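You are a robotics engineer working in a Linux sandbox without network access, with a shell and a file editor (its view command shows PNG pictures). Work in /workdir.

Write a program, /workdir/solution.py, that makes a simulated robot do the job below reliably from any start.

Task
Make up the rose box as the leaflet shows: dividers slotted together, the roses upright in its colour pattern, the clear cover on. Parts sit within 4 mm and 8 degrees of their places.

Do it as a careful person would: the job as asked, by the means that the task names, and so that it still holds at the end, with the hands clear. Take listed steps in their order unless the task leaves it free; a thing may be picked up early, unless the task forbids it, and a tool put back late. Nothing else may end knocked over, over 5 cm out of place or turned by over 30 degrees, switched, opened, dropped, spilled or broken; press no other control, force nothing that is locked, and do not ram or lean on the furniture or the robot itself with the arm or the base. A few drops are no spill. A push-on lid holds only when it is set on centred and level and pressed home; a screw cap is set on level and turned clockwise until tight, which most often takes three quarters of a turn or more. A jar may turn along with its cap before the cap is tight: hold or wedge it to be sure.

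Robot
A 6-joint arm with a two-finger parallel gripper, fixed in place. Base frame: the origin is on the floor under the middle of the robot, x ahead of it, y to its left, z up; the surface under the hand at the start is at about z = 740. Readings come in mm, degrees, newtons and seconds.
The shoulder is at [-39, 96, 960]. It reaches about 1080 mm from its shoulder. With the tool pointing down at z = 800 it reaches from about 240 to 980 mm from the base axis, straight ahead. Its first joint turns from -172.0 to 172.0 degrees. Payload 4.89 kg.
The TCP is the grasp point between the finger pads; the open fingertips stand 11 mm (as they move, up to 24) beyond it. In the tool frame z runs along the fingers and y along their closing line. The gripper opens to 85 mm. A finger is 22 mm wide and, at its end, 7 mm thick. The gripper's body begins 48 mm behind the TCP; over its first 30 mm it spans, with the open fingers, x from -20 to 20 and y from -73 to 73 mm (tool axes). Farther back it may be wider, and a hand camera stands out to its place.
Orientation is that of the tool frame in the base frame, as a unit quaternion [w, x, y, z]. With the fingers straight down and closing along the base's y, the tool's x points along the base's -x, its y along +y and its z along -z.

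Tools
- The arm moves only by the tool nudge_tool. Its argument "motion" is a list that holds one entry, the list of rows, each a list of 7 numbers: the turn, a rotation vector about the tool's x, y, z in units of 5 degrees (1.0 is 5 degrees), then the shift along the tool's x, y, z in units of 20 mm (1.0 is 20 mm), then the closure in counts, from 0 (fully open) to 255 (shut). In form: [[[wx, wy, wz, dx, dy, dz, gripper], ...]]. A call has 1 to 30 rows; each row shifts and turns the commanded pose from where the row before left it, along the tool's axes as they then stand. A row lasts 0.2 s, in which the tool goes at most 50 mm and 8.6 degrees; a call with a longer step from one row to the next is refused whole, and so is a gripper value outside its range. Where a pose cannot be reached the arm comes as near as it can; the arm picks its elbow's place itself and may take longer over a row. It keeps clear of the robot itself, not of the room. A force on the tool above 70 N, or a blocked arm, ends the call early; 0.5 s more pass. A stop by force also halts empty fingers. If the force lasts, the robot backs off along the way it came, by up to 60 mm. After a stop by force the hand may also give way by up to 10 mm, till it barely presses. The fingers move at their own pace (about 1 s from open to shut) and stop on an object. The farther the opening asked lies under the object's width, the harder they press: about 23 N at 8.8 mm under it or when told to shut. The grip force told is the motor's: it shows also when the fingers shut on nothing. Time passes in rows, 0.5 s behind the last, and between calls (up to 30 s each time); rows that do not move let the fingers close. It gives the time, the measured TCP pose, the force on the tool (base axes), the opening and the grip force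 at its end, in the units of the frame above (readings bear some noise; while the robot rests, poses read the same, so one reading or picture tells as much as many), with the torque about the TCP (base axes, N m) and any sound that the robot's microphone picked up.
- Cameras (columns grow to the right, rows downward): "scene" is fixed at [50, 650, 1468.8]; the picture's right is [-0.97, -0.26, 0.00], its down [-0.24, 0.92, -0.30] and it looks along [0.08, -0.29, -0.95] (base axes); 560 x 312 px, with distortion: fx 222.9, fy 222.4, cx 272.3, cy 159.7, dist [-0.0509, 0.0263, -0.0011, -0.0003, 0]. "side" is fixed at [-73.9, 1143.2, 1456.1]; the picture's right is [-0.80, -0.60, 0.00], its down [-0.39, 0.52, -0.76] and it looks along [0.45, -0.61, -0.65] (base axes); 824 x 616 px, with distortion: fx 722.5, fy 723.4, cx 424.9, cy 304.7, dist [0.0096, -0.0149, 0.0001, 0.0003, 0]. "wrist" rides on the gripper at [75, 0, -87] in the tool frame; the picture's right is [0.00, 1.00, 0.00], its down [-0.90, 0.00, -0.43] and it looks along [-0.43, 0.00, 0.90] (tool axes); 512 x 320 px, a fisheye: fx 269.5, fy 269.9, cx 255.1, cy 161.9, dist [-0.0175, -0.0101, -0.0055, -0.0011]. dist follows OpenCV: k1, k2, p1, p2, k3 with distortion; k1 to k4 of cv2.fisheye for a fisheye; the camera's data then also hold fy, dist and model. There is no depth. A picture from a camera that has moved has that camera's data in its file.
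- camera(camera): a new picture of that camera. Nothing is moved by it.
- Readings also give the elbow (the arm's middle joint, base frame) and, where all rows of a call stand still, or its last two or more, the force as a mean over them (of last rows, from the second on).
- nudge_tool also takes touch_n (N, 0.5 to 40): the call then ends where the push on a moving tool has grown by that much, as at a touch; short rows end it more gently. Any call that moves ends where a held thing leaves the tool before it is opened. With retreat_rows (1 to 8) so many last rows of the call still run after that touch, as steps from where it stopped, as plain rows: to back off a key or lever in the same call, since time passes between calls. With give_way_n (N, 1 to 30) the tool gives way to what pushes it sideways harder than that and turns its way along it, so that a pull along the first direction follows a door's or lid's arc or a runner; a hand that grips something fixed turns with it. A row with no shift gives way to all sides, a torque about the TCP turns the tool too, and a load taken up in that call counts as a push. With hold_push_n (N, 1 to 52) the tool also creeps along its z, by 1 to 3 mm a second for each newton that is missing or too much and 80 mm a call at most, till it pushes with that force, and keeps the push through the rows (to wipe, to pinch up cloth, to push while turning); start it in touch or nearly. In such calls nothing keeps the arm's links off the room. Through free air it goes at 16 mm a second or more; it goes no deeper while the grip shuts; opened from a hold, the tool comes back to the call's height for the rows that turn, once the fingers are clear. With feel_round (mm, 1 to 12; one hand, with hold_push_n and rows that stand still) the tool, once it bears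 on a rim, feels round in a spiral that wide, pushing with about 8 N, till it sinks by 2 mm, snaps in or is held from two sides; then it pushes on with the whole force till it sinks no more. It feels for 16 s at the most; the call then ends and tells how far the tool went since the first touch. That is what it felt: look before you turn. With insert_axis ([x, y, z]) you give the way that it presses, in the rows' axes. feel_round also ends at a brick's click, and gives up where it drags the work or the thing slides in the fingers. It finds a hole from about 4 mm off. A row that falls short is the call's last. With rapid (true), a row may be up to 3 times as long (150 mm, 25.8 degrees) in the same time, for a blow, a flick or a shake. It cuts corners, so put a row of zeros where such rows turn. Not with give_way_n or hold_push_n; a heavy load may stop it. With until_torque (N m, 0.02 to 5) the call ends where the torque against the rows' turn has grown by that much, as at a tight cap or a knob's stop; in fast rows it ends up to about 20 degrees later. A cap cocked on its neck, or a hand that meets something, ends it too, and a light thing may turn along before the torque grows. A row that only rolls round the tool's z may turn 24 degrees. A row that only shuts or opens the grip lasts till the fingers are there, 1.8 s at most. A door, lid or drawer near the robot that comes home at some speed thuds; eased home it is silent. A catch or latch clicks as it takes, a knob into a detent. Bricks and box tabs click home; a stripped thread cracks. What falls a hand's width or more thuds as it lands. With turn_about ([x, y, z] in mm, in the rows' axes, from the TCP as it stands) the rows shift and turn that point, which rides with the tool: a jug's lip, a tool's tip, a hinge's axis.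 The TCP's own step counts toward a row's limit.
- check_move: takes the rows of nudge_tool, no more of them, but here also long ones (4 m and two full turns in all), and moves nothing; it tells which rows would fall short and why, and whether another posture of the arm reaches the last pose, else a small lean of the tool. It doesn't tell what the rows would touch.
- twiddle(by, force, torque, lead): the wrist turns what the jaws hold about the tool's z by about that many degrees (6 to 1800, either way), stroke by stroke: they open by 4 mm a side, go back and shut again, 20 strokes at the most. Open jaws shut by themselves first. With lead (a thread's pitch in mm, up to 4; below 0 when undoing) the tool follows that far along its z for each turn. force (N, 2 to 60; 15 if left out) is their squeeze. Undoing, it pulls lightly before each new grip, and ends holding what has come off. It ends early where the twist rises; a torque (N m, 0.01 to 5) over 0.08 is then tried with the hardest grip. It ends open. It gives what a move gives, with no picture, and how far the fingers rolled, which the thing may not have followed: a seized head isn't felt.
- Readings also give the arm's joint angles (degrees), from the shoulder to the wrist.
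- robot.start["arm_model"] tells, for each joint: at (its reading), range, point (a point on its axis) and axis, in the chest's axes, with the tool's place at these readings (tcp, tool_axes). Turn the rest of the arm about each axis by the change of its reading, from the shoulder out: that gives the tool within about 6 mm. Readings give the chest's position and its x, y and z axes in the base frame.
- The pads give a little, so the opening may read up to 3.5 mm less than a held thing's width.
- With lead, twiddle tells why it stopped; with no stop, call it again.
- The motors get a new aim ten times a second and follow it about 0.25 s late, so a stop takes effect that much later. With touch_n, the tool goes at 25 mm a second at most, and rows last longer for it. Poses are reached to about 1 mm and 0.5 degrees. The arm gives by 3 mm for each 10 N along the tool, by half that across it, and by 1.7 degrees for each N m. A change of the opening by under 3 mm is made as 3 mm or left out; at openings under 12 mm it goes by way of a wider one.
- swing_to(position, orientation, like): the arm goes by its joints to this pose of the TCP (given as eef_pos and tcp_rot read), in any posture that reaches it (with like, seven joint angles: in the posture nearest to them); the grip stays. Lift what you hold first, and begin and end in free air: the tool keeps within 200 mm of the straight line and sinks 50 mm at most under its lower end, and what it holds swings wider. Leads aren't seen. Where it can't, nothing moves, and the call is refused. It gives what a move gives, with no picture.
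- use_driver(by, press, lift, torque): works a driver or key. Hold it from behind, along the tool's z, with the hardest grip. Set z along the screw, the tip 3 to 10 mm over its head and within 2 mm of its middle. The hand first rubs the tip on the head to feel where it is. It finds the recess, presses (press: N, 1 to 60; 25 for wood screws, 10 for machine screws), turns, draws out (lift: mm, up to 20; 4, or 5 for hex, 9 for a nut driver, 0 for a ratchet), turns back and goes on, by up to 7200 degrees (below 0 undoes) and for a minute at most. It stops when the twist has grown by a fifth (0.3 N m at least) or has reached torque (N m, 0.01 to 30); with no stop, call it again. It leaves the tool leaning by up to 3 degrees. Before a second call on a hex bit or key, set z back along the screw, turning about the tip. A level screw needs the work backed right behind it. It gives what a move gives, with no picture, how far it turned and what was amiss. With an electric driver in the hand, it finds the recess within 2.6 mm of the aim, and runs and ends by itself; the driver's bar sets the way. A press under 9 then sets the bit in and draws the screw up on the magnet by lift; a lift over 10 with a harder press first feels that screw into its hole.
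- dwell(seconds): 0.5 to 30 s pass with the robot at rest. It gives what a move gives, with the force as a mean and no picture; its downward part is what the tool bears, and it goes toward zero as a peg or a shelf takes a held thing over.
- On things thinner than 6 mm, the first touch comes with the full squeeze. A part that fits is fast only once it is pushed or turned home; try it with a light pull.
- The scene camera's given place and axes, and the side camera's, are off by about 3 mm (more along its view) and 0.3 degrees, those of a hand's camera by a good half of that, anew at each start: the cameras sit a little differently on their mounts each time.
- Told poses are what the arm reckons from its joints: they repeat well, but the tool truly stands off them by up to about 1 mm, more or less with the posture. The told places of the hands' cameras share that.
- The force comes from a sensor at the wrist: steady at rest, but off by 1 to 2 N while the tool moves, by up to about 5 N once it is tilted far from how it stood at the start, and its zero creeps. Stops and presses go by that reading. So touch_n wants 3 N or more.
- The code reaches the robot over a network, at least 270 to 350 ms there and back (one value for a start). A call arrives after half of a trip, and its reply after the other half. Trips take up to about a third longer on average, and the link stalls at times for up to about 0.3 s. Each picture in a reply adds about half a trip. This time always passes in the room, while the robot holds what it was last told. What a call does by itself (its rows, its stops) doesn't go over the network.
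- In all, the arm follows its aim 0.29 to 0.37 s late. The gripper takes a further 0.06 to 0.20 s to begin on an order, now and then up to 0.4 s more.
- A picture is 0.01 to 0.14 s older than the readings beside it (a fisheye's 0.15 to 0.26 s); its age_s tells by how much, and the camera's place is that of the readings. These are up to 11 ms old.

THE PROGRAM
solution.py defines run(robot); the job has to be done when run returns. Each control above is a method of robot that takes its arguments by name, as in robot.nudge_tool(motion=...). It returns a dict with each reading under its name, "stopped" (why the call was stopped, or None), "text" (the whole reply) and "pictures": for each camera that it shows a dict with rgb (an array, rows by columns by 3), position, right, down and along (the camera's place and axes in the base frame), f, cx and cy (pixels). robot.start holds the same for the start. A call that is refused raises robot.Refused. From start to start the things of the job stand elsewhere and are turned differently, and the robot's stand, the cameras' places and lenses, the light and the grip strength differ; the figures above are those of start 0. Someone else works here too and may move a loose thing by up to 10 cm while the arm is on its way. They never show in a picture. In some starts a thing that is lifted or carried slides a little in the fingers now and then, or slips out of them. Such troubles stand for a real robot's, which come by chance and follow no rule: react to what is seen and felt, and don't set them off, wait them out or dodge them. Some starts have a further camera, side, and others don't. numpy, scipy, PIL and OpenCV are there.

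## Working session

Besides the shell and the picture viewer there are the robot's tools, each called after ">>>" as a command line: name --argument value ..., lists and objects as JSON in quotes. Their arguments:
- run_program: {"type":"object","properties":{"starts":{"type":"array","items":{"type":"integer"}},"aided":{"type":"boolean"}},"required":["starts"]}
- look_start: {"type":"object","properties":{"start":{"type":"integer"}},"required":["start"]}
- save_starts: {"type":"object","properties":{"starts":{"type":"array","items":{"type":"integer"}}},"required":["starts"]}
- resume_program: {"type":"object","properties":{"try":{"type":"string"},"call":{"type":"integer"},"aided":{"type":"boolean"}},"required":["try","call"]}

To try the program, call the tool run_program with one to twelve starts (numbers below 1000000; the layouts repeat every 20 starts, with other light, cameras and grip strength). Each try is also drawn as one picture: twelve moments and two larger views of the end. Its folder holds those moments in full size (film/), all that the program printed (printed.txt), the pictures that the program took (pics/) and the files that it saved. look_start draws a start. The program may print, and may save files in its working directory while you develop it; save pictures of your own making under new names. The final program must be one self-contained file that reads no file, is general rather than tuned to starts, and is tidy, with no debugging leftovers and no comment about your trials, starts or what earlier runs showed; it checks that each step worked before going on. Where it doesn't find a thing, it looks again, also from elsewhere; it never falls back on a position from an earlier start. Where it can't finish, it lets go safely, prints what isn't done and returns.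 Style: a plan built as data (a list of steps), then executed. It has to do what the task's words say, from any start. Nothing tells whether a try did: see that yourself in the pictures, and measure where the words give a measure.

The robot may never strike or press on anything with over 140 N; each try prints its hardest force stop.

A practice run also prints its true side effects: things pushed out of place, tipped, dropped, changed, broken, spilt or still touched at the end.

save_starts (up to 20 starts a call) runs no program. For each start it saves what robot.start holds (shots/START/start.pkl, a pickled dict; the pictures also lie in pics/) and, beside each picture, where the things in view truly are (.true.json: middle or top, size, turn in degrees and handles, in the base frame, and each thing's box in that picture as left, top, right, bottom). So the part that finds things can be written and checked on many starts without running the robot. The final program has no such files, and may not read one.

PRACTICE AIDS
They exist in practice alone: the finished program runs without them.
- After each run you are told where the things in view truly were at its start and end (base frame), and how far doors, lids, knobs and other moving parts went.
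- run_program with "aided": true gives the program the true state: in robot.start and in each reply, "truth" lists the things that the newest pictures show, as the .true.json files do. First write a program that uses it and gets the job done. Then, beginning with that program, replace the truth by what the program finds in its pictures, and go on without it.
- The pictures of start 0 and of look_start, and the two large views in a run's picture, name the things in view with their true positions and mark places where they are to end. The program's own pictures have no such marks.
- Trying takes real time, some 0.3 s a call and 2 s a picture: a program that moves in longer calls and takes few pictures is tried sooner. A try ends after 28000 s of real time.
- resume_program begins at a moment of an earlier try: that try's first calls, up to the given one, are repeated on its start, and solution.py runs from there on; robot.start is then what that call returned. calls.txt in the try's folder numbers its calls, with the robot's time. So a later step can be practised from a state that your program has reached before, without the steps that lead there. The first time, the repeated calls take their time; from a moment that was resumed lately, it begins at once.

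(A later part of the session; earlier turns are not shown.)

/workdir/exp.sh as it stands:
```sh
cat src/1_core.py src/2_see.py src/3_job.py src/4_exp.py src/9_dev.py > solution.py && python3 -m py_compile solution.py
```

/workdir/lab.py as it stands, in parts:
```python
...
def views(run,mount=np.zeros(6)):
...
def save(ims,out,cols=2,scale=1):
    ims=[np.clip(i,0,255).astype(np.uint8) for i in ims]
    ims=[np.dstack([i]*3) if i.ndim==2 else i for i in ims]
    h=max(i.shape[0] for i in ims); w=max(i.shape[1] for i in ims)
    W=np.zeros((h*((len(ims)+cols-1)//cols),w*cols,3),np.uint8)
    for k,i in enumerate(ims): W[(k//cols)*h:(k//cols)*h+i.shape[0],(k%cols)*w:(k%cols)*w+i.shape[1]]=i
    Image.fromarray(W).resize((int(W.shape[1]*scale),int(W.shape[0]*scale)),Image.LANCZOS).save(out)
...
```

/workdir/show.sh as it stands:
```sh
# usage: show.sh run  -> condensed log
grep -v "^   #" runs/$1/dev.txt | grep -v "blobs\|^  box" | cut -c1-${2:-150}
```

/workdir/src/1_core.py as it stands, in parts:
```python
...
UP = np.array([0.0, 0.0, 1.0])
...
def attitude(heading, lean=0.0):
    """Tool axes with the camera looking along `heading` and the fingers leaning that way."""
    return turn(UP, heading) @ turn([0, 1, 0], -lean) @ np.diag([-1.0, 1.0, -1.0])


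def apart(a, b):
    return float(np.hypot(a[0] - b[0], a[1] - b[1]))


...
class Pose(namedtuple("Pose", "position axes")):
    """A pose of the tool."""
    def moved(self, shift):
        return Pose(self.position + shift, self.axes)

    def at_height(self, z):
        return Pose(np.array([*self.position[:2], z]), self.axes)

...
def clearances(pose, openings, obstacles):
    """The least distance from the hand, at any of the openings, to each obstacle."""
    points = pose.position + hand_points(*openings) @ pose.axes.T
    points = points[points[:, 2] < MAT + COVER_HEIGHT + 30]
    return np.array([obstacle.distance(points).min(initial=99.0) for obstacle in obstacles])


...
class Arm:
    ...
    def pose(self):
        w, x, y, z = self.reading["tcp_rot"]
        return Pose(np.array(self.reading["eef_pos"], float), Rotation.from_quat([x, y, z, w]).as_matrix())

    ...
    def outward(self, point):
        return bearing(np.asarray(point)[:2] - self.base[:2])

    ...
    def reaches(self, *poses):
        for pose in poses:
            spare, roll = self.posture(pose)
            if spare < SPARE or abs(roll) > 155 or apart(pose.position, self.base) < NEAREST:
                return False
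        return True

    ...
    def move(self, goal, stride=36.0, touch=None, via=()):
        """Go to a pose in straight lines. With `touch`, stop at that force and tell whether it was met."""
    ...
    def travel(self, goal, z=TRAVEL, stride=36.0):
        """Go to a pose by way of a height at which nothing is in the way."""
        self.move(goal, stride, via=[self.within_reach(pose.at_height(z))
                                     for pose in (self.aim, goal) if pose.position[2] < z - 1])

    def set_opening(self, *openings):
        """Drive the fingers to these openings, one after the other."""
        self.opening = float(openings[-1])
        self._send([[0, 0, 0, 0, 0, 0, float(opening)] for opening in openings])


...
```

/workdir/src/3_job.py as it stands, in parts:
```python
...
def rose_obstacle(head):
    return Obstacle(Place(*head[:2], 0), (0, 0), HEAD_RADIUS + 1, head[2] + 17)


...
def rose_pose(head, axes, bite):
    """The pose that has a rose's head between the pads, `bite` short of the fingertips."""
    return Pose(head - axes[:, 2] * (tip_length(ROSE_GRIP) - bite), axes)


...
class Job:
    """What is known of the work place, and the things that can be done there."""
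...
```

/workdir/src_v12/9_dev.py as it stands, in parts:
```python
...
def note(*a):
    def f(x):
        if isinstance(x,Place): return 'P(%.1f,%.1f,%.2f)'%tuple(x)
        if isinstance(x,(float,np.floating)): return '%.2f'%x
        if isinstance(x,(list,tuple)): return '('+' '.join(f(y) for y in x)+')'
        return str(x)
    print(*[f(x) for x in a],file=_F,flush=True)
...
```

```bash
cd /workdir && cat > src/4_exp.py <<'E'
def rd(arm): return '%.1f/%.1f%s'%(arm.width,arm.grip,'!' if arm.reading['stopped'] else '')
def run(robot):
    job=Job(robot); arm=job.arm; arm.opening=52
    T=[t for t in robot.start['truth'] if 'rose' in t['name']]
    heads=[np.array([*t['centre'][:2],t['centre'][2]+12.]) for t in T]
    ok=[(t,h) for t,h in zip(T,heads) if t['tilt']<5 and abs(t['centre'][2]-777)<2 and 330<apart(h,arm.base)<860]
    ok.sort(key=lambda e:-min(apart(e[1],o) for o in heads if o is not e[1]))
    k=0
    for t,h in ok:
        obs=[rose_obstacle(o) for o in heads if o is not h]
        ps=[rose_pose(h,attitude(arm.outward(h)+by),6) for by in range(-90,91,15)]
        ps=[p for p in ps if arm.reaches(p) and clearances(p,(41.,53.),obs).min()>2]
        if not ps: continue
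        p=ps[len(ps)//2]; x={'r':36,'p':38,'w':40}[t['name'][0]]; k+=1
        out=[]
        try:
            arm.opening=53; arm.travel(p.moved(38*UP),890)
            if arm.move(p,5,4): arm.move(p.moved(45*UP)); k-=1; continue
            for rep in range(5):
                arm.set_opening(x); s=rd(arm)
                for _ in range(4):
                    arm.aim=arm.pose if arm.reading['stopped'] else arm.aim
                    arm.set_opening(*[x]*6); 
                    if not arm.reading['stopped']: break
                    s+='!'
                out.append('| '+s+'>'+rd(arm))
                arm.move(p.moved(40*UP),15)
                if arm.grip<0.25: out.append('(%.1f)'%arm.grip)
                far=Pose(p.position+80*UP+np.array([60,-110,0]),attitude(p.heading-30))
                arm.move(p.moved(60*UP),36,via=[p.moved(80*UP),far])
                arm.move(p,8,4); dz=arm.pose.position[2]-p.position[2]
                if abs(dz)>1.2: out.append('dz%.1f'%dz)
                arm.set_opening(53); arm.aim=arm.pose; arm.move(p.moved(p.axes[:,1]*0.6*(-1)**rep),5)
        except Setback as e:
            out.append('LOST z%d '%(arm.pose.position[2]-p.position[2])+str(e)[11:30]+rd(arm))
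        note('RES',t['name'][0],x,*out)
        arm.set_opening(53); arm.aim=arm.pose; arm.move(arm.aim.at_height(880),20)
        if k==9: break
E
sh exp.sh
```

```text
(no output)
```

>>> run_program --starts '[21,23,24,47,30]' --aided true

```text
start 21: the program ran to its end; ended at 679 s after 321 calls; force stops 0; side effects: roses red broken; picture: runs/021_start21/film.png
truly, at the start (base frame, mm): long divider middle [713.0, 373.0, 766.0], turned -45.0 degrees; long divider middle [731.0, 392.0, 766.0], turned -45.0 degrees; short divider middle [658.0, 318.0, 766.0], turned -45.0 degrees; short divider middle [676.0, 337.0, 766.0], turned -45.0 degrees; short divider middle [694.0, 355.0, 766.0], turned -45.0 degrees; red paper rose middle [554.0, 170.0, 777.0], turned -45.0 degrees; pink paper rose middle [598.0, 302.0, 777.0], turned -45.0 degrees; pink paper rose middle [510.0, 302.0, 777.0], turned -45.0 degrees; red paper rose middle [790.0, -23.0, 777.0], turned 130.0 degrees; pink paper rose middle [615.0, 197.0, 777.0], turned -46.0 degrees; white paper rose middle [510.0, 214.0, 777.0], turned -45.0 degrees; white paper rose middle [554.0, 346.0, 777.0], turned -45.0 degrees; pink paper rose middle [598.0, 127.0, 777.0], turned -45.0 degrees; red paper rose middle [641.0, 258.0, 777.0], turned -45.0 degrees; pink paper rose middle [554.0, 258.0, 777.0], turned -45.0 degrees; pink paper rose middle [450.0, 255.0, 777.0], turned 145.0 degrees
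truly, at the end (base frame, mm): long divider middle [713.0, 373.0, 766.0], turned -45.0 degrees; long divider middle [731.0, 392.0, 766.0], turned -45.0 degrees; short divider middle [658.0, 318.0, 766.0], turned -45.0 degrees; short divider middle [676.0, 337.0, 766.0], turned -45.0 degrees; short divider middle [694.0, 355.0, 766.0], turned -45.0 degrees; red paper rose middle [556.0, 171.0, 777.0], turned -48.0 degrees; pink paper rose middle [597.0, 302.0, 777.0], turned -46.0 degrees; pink paper rose middle [510.0, 302.0, 777.0], turned -43.0 degrees; red paper rose middle [791.0, -23.0, 777.0], turned 133.0 degrees; pink paper rose middle [615.0, 197.0, 777.0], turned -52.0 degrees; white paper rose middle [512.0, 215.0, 777.0], turned -50.0 degrees; white paper rose middle [553.0, 345.0, 777.0], turned -40.0 degrees; pink paper rose middle [597.0, 127.0, 777.0], turned -45.0 degrees; red paper rose middle [641.0, 258.0, 777.0], turned -45.0 degrees; pink paper rose middle [555.0, 259.0, 777.0], turned -47.0 degrees; pink paper rose middle [450.0, 255.0, 777.0], turned 138.0 degrees

start 23: the program ran to its end; ended at 707 s after 319 calls; force stops 0; side effects: none; picture: runs/021_start23/film.png
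truly, at the start (base frame, mm): long divider middle [518.0, 710.0, 766.0], turned -90.0 degrees; long divider middle [544.0, 710.0, 766.0], turned -90.0 degrees; short divider middle [440.0, 710.0, 766.0], turned -90.0 degrees; short divider middle [466.0, 710.0, 766.0], turned -90.0 degrees; short divider middle [492.0, 710.0, 766.0], turned -90.0 degrees; red paper rose middle [262.0, 679.0, 777.0], turned -90.0 degrees; pink paper rose middle [386.0, 741.0, 777.0], turned -90.0 degrees; pink paper rose middle [326.0, 828.0, 777.0], turned 9.0 degrees; red paper rose middle [386.0, 617.0, 777.0], turned -90.0 degrees; pink paper rose middle [324.0, 679.0, 777.0], turned -90.0 degrees; white paper rose middle [262.0, 741.0, 777.0], turned -90.0 degrees; white paper rose middle [386.0, 803.0, 777.0], turned -90.0 degrees; pink paper rose middle [253.0, 518.0, 777.0], turned 40.0 degrees; red paper rose middle [386.0, 679.0, 777.0], turned -90.0 degrees; pink paper rose middle [324.0, 741.0, 777.0], turned -90.0 degrees; pink paper rose middle [262.0, 803.0, 777.0], turned -90.0 degrees
truly, at the end (base frame, mm): long divider middle [518.0, 710.0, 766.0], turned -90.0 degrees; long divider middle [544.0, 710.0, 766.0], turned -90.0 degrees; short divider middle [440.0, 710.0, 766.0], turned -90.0 degrees; short divider middle [466.0, 710.0, 766.0], turned -90.0 degrees; short divider middle [492.0, 710.0, 766.0], turned -90.0 degrees; red paper rose middle [263.0, 679.0, 777.0], turned -91.0 degrees; pink paper rose middle [387.0, 743.0, 777.0], turned -97.0 degrees; pink paper rose middle [326.0, 828.0, 777.0], turned 9.0 degrees; red paper rose middle [386.0, 617.0, 777.0], turned -98.0 degrees; pink paper rose middle [324.0, 679.0, 777.0], turned -93.0 degrees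; white paper rose middle [262.0, 742.0, 777.0], turned -90.0 degrees; white paper rose middle [386.0, 803.0, 777.0], turned -90.0 degrees; pink paper rose middle [253.0, 520.0, 777.0], turned 44.0 degrees; red paper rose middle [386.0, 680.0, 777.0], turned -96.0 degrees; pink paper rose middle [324.0, 742.0, 777.0], turned -94.0 degrees; pink paper rose middle [262.0, 804.0, 777.0], turned -89.0 degrees

start 24: the program ran to its end; ended at 745 s after 331 calls; force stops 0; side effects: none; picture: runs/021_start24/film.png
truly, at the start (base frame, mm): long divider middle [518.0, 710.0, 766.0], turned -90.0 degrees; long divider middle [544.0, 710.0, 766.0], turned -90.0 degrees; short divider middle [440.0, 710.0, 766.0], turned -90.0 degrees; short divider middle [466.0, 710.0, 766.0], turned -90.0 degrees; short divider middle [492.0, 710.0, 766.0], turned -90.0 degrees; red paper rose middle [262.0, 679.0, 777.0], turned -90.0 degrees; pink paper rose middle [386.0, 741.0, 777.0], turned -90.0 degrees; pink paper rose middle [324.0, 803.0, 777.0], turned -90.0 degrees; red paper rose middle [254.0, 432.0, 777.0], turned 100.0 degrees; pink paper rose middle [324.0, 679.0, 777.0], turned -90.0 degrees; white paper rose middle [262.0, 741.0, 777.0], turned -90.0 degrees; white paper rose middle [386.0, 803.0, 777.0], turned -90.0 degrees; pink paper rose middle [262.0, 617.0, 777.0], turned -90.0 degrees; red paper rose middle [386.0, 679.0, 777.0], turned -90.0 degrees; pink paper rose middle [324.0, 741.0, 777.0], turned -90.0 degrees; pink paper rose middle [262.0, 803.0, 777.0], turned -90.0 degrees
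truly, at the end (base frame, mm): long divider middle [518.0, 710.0, 766.0], turned -90.0 degrees; long divider middle [544.0, 710.0, 766.0], turned -90.0 degrees; short divider middle [440.0, 710.0, 766.0], turned -90.0 degrees; short divider middle [466.0, 710.0, 766.0], turned -90.0 degrees; short divider middle [492.0, 710.0, 766.0], turned -90.0 degrees; red paper rose middle [262.0, 681.0, 777.0], turned -91.0 degrees; pink paper rose middle [385.0, 740.0, 777.0], turned -96.0 degrees; pink paper rose middle [323.0, 803.0, 777.0], turned -93.0 degrees; red paper rose middle [254.0, 432.0, 777.0], turned 102.0 degrees; pink paper rose middle [323.0, 679.0, 777.0], turned -96.0 degrees; white paper rose middle [262.0, 743.0, 777.0], turned -90.0 degrees; white paper rose middle [386.0, 803.0, 777.0], turned -90.0 degrees; pink paper rose middle [261.0, 616.0, 777.0], turned -93.0 degrees; red paper rose middle [386.0, 680.0, 777.0], turned -100.0 degrees; pink paper rose middle [323.0, 741.0, 777.0], turned -95.0 degrees; pink paper rose middle [262.0, 803.0, 777.0], turned -90.0 degrees

start 47: the program ran to its end; ended at 764 s after 348 calls; force stops 0; side effects: none; picture: runs/021_start47/film.png
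truly, at the start (base frame, mm): long divider middle [518.0, 710.0, 766.0], turned -90.0 degrees; long divider middle [544.0, 710.0, 766.0], turned -90.0 degrees; short divider middle [440.0, 710.0, 766.0], turned -90.0 degrees; short divider middle [466.0, 710.0, 766.0], turned -90.0 degrees; short divider middle [492.0, 710.0, 766.0], turned -90.0 degrees; red paper rose middle [274.0, 460.0, 777.0], turned -140.0 degrees; pink paper rose middle [386.0, 741.0, 777.0], turned -90.0 degrees; pink paper rose middle [236.0, 549.0, 777.0], turned -55.0 degrees; red paper rose middle [386.0, 617.0, 777.0], turned -90.0 degrees; pink paper rose middle [308.0, 678.0, 777.0], turned 163.0 degrees; white paper rose middle [262.0, 741.0, 777.0], turned -90.0 degrees; white paper rose middle [386.0, 803.0, 777.0], turned -90.0 degrees; pink paper rose middle [262.0, 617.0, 777.0], turned -90.0 degrees; red paper rose middle [386.0, 679.0, 777.0], turned -90.0 degrees; pink paper rose middle [324.0, 741.0, 777.0], turned -90.0 degrees; pink paper rose middle [262.0, 803.0, 777.0], turned -90.0 degrees
truly, at the end (base frame, mm): long divider middle [518.0, 710.0, 766.0], turned -90.0 degrees; long divider middle [544.0, 710.0, 766.0], turned -90.0 degrees; short divider middle [440.0, 710.0, 766.0], turned -90.0 degrees; short divider middle [466.0, 710.0, 766.0], turned -90.0 degrees; short divider middle [492.0, 710.0, 766.0], turned -90.0 degrees; red paper rose middle [274.0, 460.0, 777.0], turned -136.0 degrees; pink paper rose middle [387.0, 744.0, 777.0], turned -94.0 degrees; pink paper rose middle [236.0, 552.0, 777.0], turned -59.0 degrees; red paper rose middle [386.0, 618.0, 777.0], turned -90.0 degrees; pink paper rose middle [308.0, 677.0, 777.0], turned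 166.0 degrees; white paper rose middle [262.0, 741.0, 777.0], turned -90.0 degrees; white paper rose middle [386.0, 803.0, 777.0], turned -90.0 degrees; pink paper rose middle [261.0, 616.0, 777.0], turned -93.0 degrees; red paper rose middle [386.0, 682.0, 777.0], turned -93.0 degrees; pink paper rose middle [324.0, 743.0, 777.0], turned -94.0 degrees; pink paper rose middle [262.0, 803.0, 777.0], turned -90.0 degrees

start 30: the program ran to its end; ended at 466 s after 218 calls; force stops 0; side effects: none; picture: runs/021_start30/film.png
truly, at the start (base frame, mm): long divider middle [642.0, 303.0, 766.0], turned -45.0 degrees; long divider middle [660.0, 321.0, 766.0], turned -45.0 degrees; short divider middle [587.0, 247.0, 766.0], turned -45.0 degrees; short divider middle [605.0, 266.0, 766.0], turned -45.0 degrees; short divider middle [624.0, 284.0, 766.0], turned -45.0 degrees; red paper rose middle [477.0, 368.0, 760.0], turned -132.0 degrees; pink paper rose middle [527.0, 231.0, 777.0], turned -45.0 degrees; pink paper rose middle [499.0, 49.0, 777.0], turned 28.0 degrees; red paper rose middle [614.0, 144.0, 777.0], turned -45.0 degrees; pink paper rose middle [527.0, 144.0, 777.0], turned -45.0 degrees; white paper rose middle [439.0, 144.0, 777.0], turned -45.0 degrees; white paper rose middle [483.0, 275.0, 777.0], turned -45.0 degrees; pink paper rose middle [730.0, -165.0, 777.0], turned -105.0 degrees; red paper rose middle [680.0, -112.0, 777.0], turned 141.0 degrees; pink paper rose middle [571.0, 95.0, 777.0], turned -167.0 degrees; pink paper rose middle [395.0, 187.0, 777.0], turned -45.0 degrees
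truly, at the end (base frame, mm): long divider middle [642.0, 303.0, 766.0], turned -45.0 degrees; long divider middle [660.0, 321.0, 766.0], turned -45.0 degrees; short divider middle [587.0, 247.0, 766.0], turned -45.0 degrees; short divider middle [605.0, 266.0, 766.0], turned -45.0 degrees; short divider middle [624.0, 284.0, 766.0], turned -45.0 degrees; red paper rose middle [477.0, 368.0, 760.0], turned -132.0 degrees; pink paper rose middle [526.0, 231.0, 777.0], turned -49.0 degrees; pink paper rose middle [500.0, 49.0, 777.0], turned 21.0 degrees; red paper rose middle [614.0, 143.0, 777.0], turned -44.0 degrees; pink paper rose middle [527.0, 144.0, 777.0], turned -53.0 degrees; white paper rose middle [439.0, 144.0, 777.0], turned -51.0 degrees; white paper rose middle [483.0, 275.0, 777.0], turned -42.0 degrees; pink paper rose middle [727.0, -165.0, 777.0], turned -104.0 degrees; red paper rose middle [680.0, -112.0, 777.0], turned 143.0 degrees; pink paper rose middle [569.0, 94.0, 777.0], turned -163.0 degrees; pink paper rose middle [395.0, 187.0, 777.0], turned -45.0 degrees
```

```bash
cd /workdir && for r in runs/021_*; do echo $r; grep RES $r/dev.txt | cut -c5-; done
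```

```text
runs/021_start21
r 36 | 35.5/1.5>35.5/1.1 | 37.1/1.5!>36.7/0.6 | 36.3/1.1>36.3/1.4 | 35.5/2.2>35.5/0.9 | 35.9/2.1>35.5/1.0
p 38 | 39.4/1.1!>38.6/0.6 | 38.2/1.3>38.2/1.1 | 38.2/1.1>38.2/1.2 | 36.7/1.4>36.7/0.9 | 37.8/1.3>37.8/0.8
p 38 | 38.2/1.1>38.2/0.5 | 39.4/1.3!>38.6/0.6 (0.1) | 38.2/1.1>38.2/0.6 | 36.7/2.3>36.7/1.5 | 37.8/1.1>37.8/1.6
p 38 | 38.2/1.5>38.2/0.4 LOST z0 row 8: the held thi38.2/1.1!
w 40 | 40.2/0.3!>40.6/0.6 | 41.0/1.1>41.0/1.1 | 41.0/0.8>41.0/0.5 | 40.2/0.4>40.2/0.9 | 41.0/1.4>41.0/0.5
w 40 | 40.6/0.0!>41.0/0.4 | 40.6/2.0>40.6/1.6 | 41.0/1.2>41.0/1.1 | 41.0/1.2>41.0/1.3 | 40.6/0.9>40.6/0.8
p 38 | 36.7/0.8>36.7/0.7 | 37.8/1.0>37.8/0.6 | 38.2/1.3>38.2/0.8 | 37.1/0.9>37.1/1.1 | 37.1/1.4>37.1/1.5
r 36 | 36.7/2.3>36.7/1.8 | 36.3/0.8!>36.3/0.5 | 36.3/1.0!>35.9/1.1 | 36.3/1.0>36.3/1.1 | 36.3/0.8!>35.9/0.8
p 38 | 38.2/0.7>38.2/0.8 | 37.4/1.7>37.4/1.2 | 37.1/1.6>37.1/1.0 | 38.6/1.5>38.2/1.6 | 37.4/1.1>37.4/1.1
runs/021_start23
p 38 | 38.4/1.0!>38.1/0.8 | 38.4/1.0>38.4/0.5 (0.2) | 39.1/0.2!>38.8/0.6 | 38.1/0.8>38.1/0.5 | 38.1/0.2>38.4/0.6
r 36 | 36.3/1.1>36.3/0.8 | 35.6/1.8>35.6/1.2 | 36.3/1.5!>36.0/1.0 | 36.3/1.4>36.3/1.4 LOST z0 row 8: the held thi36.3/1.4!
p 38 | 38.8/0.9!>38.8/0.7 | 38.1/1.0>38.1/0.9 | 38.1/0.7>38.4/0.8 | 38.4/1.0>38.4/0.8 | 37.2/1.6>37.2/1.2
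r 36 | 36.3/1.6>36.9/1.8 | 36.0/1.3>36.0/1.6 | 36.3/1.4>36.3/1.6 | 36.3/1.8>36.9/0.8 | 35.3/1.4>35.3/2.2
p 38 | 38.4/0.6>38.4/1.0 | 36.9/0.9>37.2/0.9 | 38.1/1.0>38.4/0.6 | 38.4/1.4>38.4/0.5 | 36.9/1.3>36.9/1.2
w 40 | 40.3/1.1>40.3/0.7 dz3.3 | 40.3/0.8>40.3/0.7 | 40.9/0.9>40.9/1.0 | 40.9/1.4>40.9/1.1 | 40.0/0.9>40.3/1.2
r 36 | 36.3/1.7>36.3/1.6 | 36.0/1.6>36.3/1.3 | 36.3/1.3>36.3/1.2 | 35.3/2.5>35.3/1.6 | 36.3/1.6>36.3/1.7
p 38 | 38.8/1.4!>38.8/0.8 | 38.1/1.9>38.1/0.8 LOST z0 row 8: the held thi38.1/0.5!
p 38 | 38.4/1.6>38.1/1.0 | 38.8/1.3>38.8/1.1 | 37.5/1.2>37.5/1.1 dz3.1 | 37.2/1.3>37.2/0.7 | 38.4/1.0>38.4/1.5
runs/021_start24
r 36 | 37.0/2.3!>37.0/0.6 | 35.6/1.1>35.6/1.0 | 36.3/0.7!>36.3/0.5 | 36.3/0.8>36.3/0.4 LOST z0 row 8: the held thi36.3/1.3!
r 36 | 37.0/1.5!>36.3/0.8 | 37.3/1.8!>37.0/1.0 | 36.3/1.2>36.3/1.3 | 37.0/1.0>37.0/0.9 | 37.0/2.1!>37.0/1.0
p 38 | 37.3/0.1>37.6/1.5 | 38.9/0.2!>38.9/0.5 | 38.0/0.4>38.0/0.4 | 38.3/1.0>38.3/0.6 | 38.0/0.9!>38.0/0.8
p 38 | 38.3/0.9>38.3/1.1 | 35.6/2.3!>39.3/1.3 | 38.0/0.8>38.0/0.9 | 38.3/0.8>38.3/0.9 | 40.3/7.3!>38.3/0.4
p 38 | 38.3/0.8>38.3/0.7 | 38.9/1.1!>38.3/1.1 | 38.0/1.4!>38.0/1.0 | 38.3/1.8>38.3/1.2 | 38.3/1.3!>38.0/0.6
w 40 | 40.3/1.2>40.3/0.8 | 40.9/1.6>40.9/1.2 | 39.9/0.5>39.9/1.3 | 40.3/0.9>40.3/0.8 | 40.9/0.8>40.9/0.7
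p 38 | 39.9/4.1!!>38.0/1.3 | 38.3/1.2>38.3/1.1 | 38.0/0.9!>38.0/0.7 | 38.9/1.0>38.3/0.7 | 38.0/1.3!>38.0/0.7
r 36 | 37.0/1.6>37.0/0.4 | 37.0/1.1>37.0/0.8 | 37.0/0.8!>37.0/1.0 | 36.3/1.2>36.3/0.9 | 38.9/0.4>36.3/0.9
p 38 | 38.3/0.6!>38.3/0.7 | 37.6/1.5>37.3/0.6 | 38.9/1.0>38.9/1.1 LOST z0 row 8: the held thi38.3/0.6!
runs/021_start30
p 38 | 38.7/1.2!>38.7/0.6 | 38.5/1.2>38.5/0.8 | 38.5/0.9>38.5/1.0 LOST z0 row 8: the held thi38.5/0.3!
p 38 | 38.5/0.7>38.5/1.4 | 38.7/2.0>38.7/1.3 | 38.7/1.2>38.7/1.0 | 38.7/1.0>38.7/1.4 | 38.7/1.4>38.5/0.8
r 36 | 37.7/2.1>37.2/2.2 (0.1) LOST z56 row 1: the held thi36.4/0.0!
p 38 | 39.5/1.4!!>38.7/1.2 | 38.7/1.4>38.5/1.4 LOST z40 row 3: the held thi38.0/0.0!
r 36 | 36.9/2.4>36.9/1.7 | 36.9/3.4>36.9/2.0 LOST z0 row 8: the held thi36.9/2.1!
p 38 | 40.8/7.2!>38.5/1.1 | 38.5/1.2>38.5/1.4 | 38.7/1.3>38.7/1.4 LOST z39 row 3: the held thi38.0/0.1!
p 38 | 38.5/2.1>38.5/0.9 | 38.7/1.2>38.7/0.8 LOST z0 row 8: the held thi38.7/0.5!
w 40 | 40.3/0.1!>40.8/1.0 | 41.1/1.3>41.1/1.4 | 40.8/1.3>40.3/1.4 | 41.1/0.9>40.8/1.0 | 40.3/1.2>40.3/1.3
w 40 | 40.8/1.1>40.8/0.6 | 40.3/0.6!>40.3/0.4 (0.1) | 40.3/0.4>40.3/0.4 | 40.8/0.6!>40.8/0.1 | 39.3/1.3>39.3/0.8
runs/021_start47
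r 36 | 36.8/1.7>36.8/1.0 | 36.4/1.9>36.4/1.8 | 36.8/1.3>36.8/1.6 | 36.8/1.4>36.4/1.4 | 37.2/1.8>36.4/0.1
p 38 | 38.8/1.4>38.4/0.2 | 38.4/1.2>38.0/0.7 | 38.4/1.3>38.4/0.6 | 38.8/1.1!>38.4/0.1 | 38.8/0.9>38.8/1.2
p 38 | 38.4/0.8>38.4/0.5 | 38.8/4.0!>38.8/1.5 | 38.0/1.0>38.0/1.3 | 38.8/1.2>38.8/1.0 | 39.2/1.1!>38.8/1.3
p 38 | 38.0/1.6>38.0/0.8 | 38.4/1.0>38.4/1.2 | 38.8/1.1>38.8/1.0 | 38.4/0.4>38.4/0.6 | 38.4/1.5>38.8/1.2
p 38 | 32.0/9.8!>38.0/1.0 | 38.4/0.8>38.4/0.5 | 38.8/1.4!>38.8/0.3 | 38.0/1.4>38.0/0.9 LOST z0 row 8: the held thi38.0/1.4!
r 36 | 36.8/1.7>36.8/2.0 | 37.2/2.3>36.4/1.3 | 37.2/1.9>36.4/1.7 | 36.8/1.4!>36.4/1.8 | 36.8/1.9>36.8/1.1
w 40 | 40.8/0.4>40.8/1.2 | 40.4/0.8>40.4/1.2 | 40.4/1.1>40.8/1.0 | 38.4/1.6>38.4/1.4 | 40.4/1.1>40.8/0.9
r 36 | 37.2/1.1>36.8/1.4 | 37.2/0.8!>36.4/1.3 | 36.8/1.4>36.8/1.5 | 36.4/1.7>36.4/1.3 | 36.8/1.4>36.8/1.3
p 38 | 38.4/0.9!>38.4/0.6 | 38.4/0.3>38.4/1.0 | 38.4/1.5>38.0/0.6 | 38.4/0.9>38.4/1.3 | 38.4/0.8!>38.4/1.3
```

```bash
cd /workdir && for r in 013_start30 013_start25 013_start26 013_start47 013_start43 013_start21; do echo $r; sh show.sh $r 130 | sed -n '/put the cover/,$p' | grep -v "^survey" | head -9; done; python3 - <<'E'
from lab import *
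import re
ims=[]
for run in ['013_start30','013_start25','013_start26','013_start47','013_start43','013_start21']:
    V=views(run)
    sel=[v for v in V if (15<v.opening<21 or 70<v.opening<78) and v.pose.position[2]>890]
    print(run,[(v.log['n'],v.opening) for v in sel])
    ims.append(sel[0].rgb*1.3)
save(ims,'v/cov.png',3,1.0)
E
```

```text
013_start30
STEP put the cover on ()
cover P(1061.0,-167.4,126.00) (P(1060.3,-169.0,125.21) 815.12)
  way (False 40)
  held P(817.4,-7.4,134.71) 898.72 (P(816.4,-2.0,136.58) 898.72)
  lowered 0 0 [ 0.42 -0.26 40.02] [ 0.4 -0.6 -0.8]
  lowered 2 0 [-1.38  2.14 39.82] [ 0.4 -0.4  0.6]
  lowered 2 180 [ 0.72 -1.86 40.12] [ 0.1 -0.2 -1.4]
  lowered 2 90 [-1.28 -1.06 39.62] [-0.3 -0.2  0.6]
  lowered 2 270 [ 1.92  1.44 40.02] [ 0.5 -0.3 -2.1]
013_start25
STEP put the cover on ()
cover P(558.7,-821.9,93.00) (P(557.8,-823.2,92.16) 816.75)
  way (False 15)
SETBACK the box isn't where it was
STEP put the cover on ()
cover P(557.4,-823.0,93.00) (P(559.7,-824.0,92.09) 812.80)
  way (False 15)
SETBACK the box isn't where it was
STEP put the cover on ()
013_start26
STEP put the cover on ()
cover P(703.2,-823.5,81.00) (P(702.8,-823.4,80.86) 814.58)
  way None
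  draw near (False 45 24 8)
cover P(656.8,-768.3,105.00) (P(656.0,-769.7,103.41) 814.70)
  way (False 20)
SETBACK the box isn't where it was
STEP put the cover on ()
cover P(655.1,-769.8,105.00) (P(654.8,-769.5,103.66) 815.45)
013_start47
STEP put the cover on ()
cover P(453.2,90.1,126.00) (P(453.3,91.7,124.48) 814.93)
  way (False 0)
  held P(424.5,365.3,269.51) 897.13 (P(424.2,364.9,269.44) 897.13)
  lowered 0 0 [-0.07  0.1  -1.07] [-0.3  0.7 -1.7]
cover P(424.1,424.9,90.00) (P(425.0,424.9,89.93) 819.61)
013_start43
STEP put the cover on ()
cover P(432.1,111.7,60.00) (P(432.3,111.7,58.76) 816.39)
  way (False 0)
  held P(420.7,365.9,90.03) 897.09 (P(421.7,365.6,89.93) 897.09)
  lowered 0 0 [-0.04 -0.38  0.19] [-0.7 -0.5 -2.4]
cover P(421.9,425.9,90.00) (P(421.2,426.1,89.87) 820.40)
013_start21
STEP put the cover on ()
cover P(1095.4,-94.1,153.00) (P(1093.5,-96.2,154.33) 814.62)
  way (False 35)
  held P(877.7,74.1,134.33) 898.52 (P(877.8,74.1,134.19) 898.52)
  lowered 0 0 [ 0.71 -0.09 -1.48] [ 3.5 -0.7  4.4]
cover P(846.1,106.4,135.00) (P(846.0,106.9,134.76) 818.90)
013_start30 [(392, 17.9)]
013_start25 [(370, 18.4), (398, 17.9), (426, 18.4), (454, 18.4)]
013_start26 [(425, 17.9), (475, 17.9), (503, 17.9)]
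013_start47 [(368, 18.0)]
013_start43 [(415, 17.9)]
013_start21 [(515, 17.9)]
```

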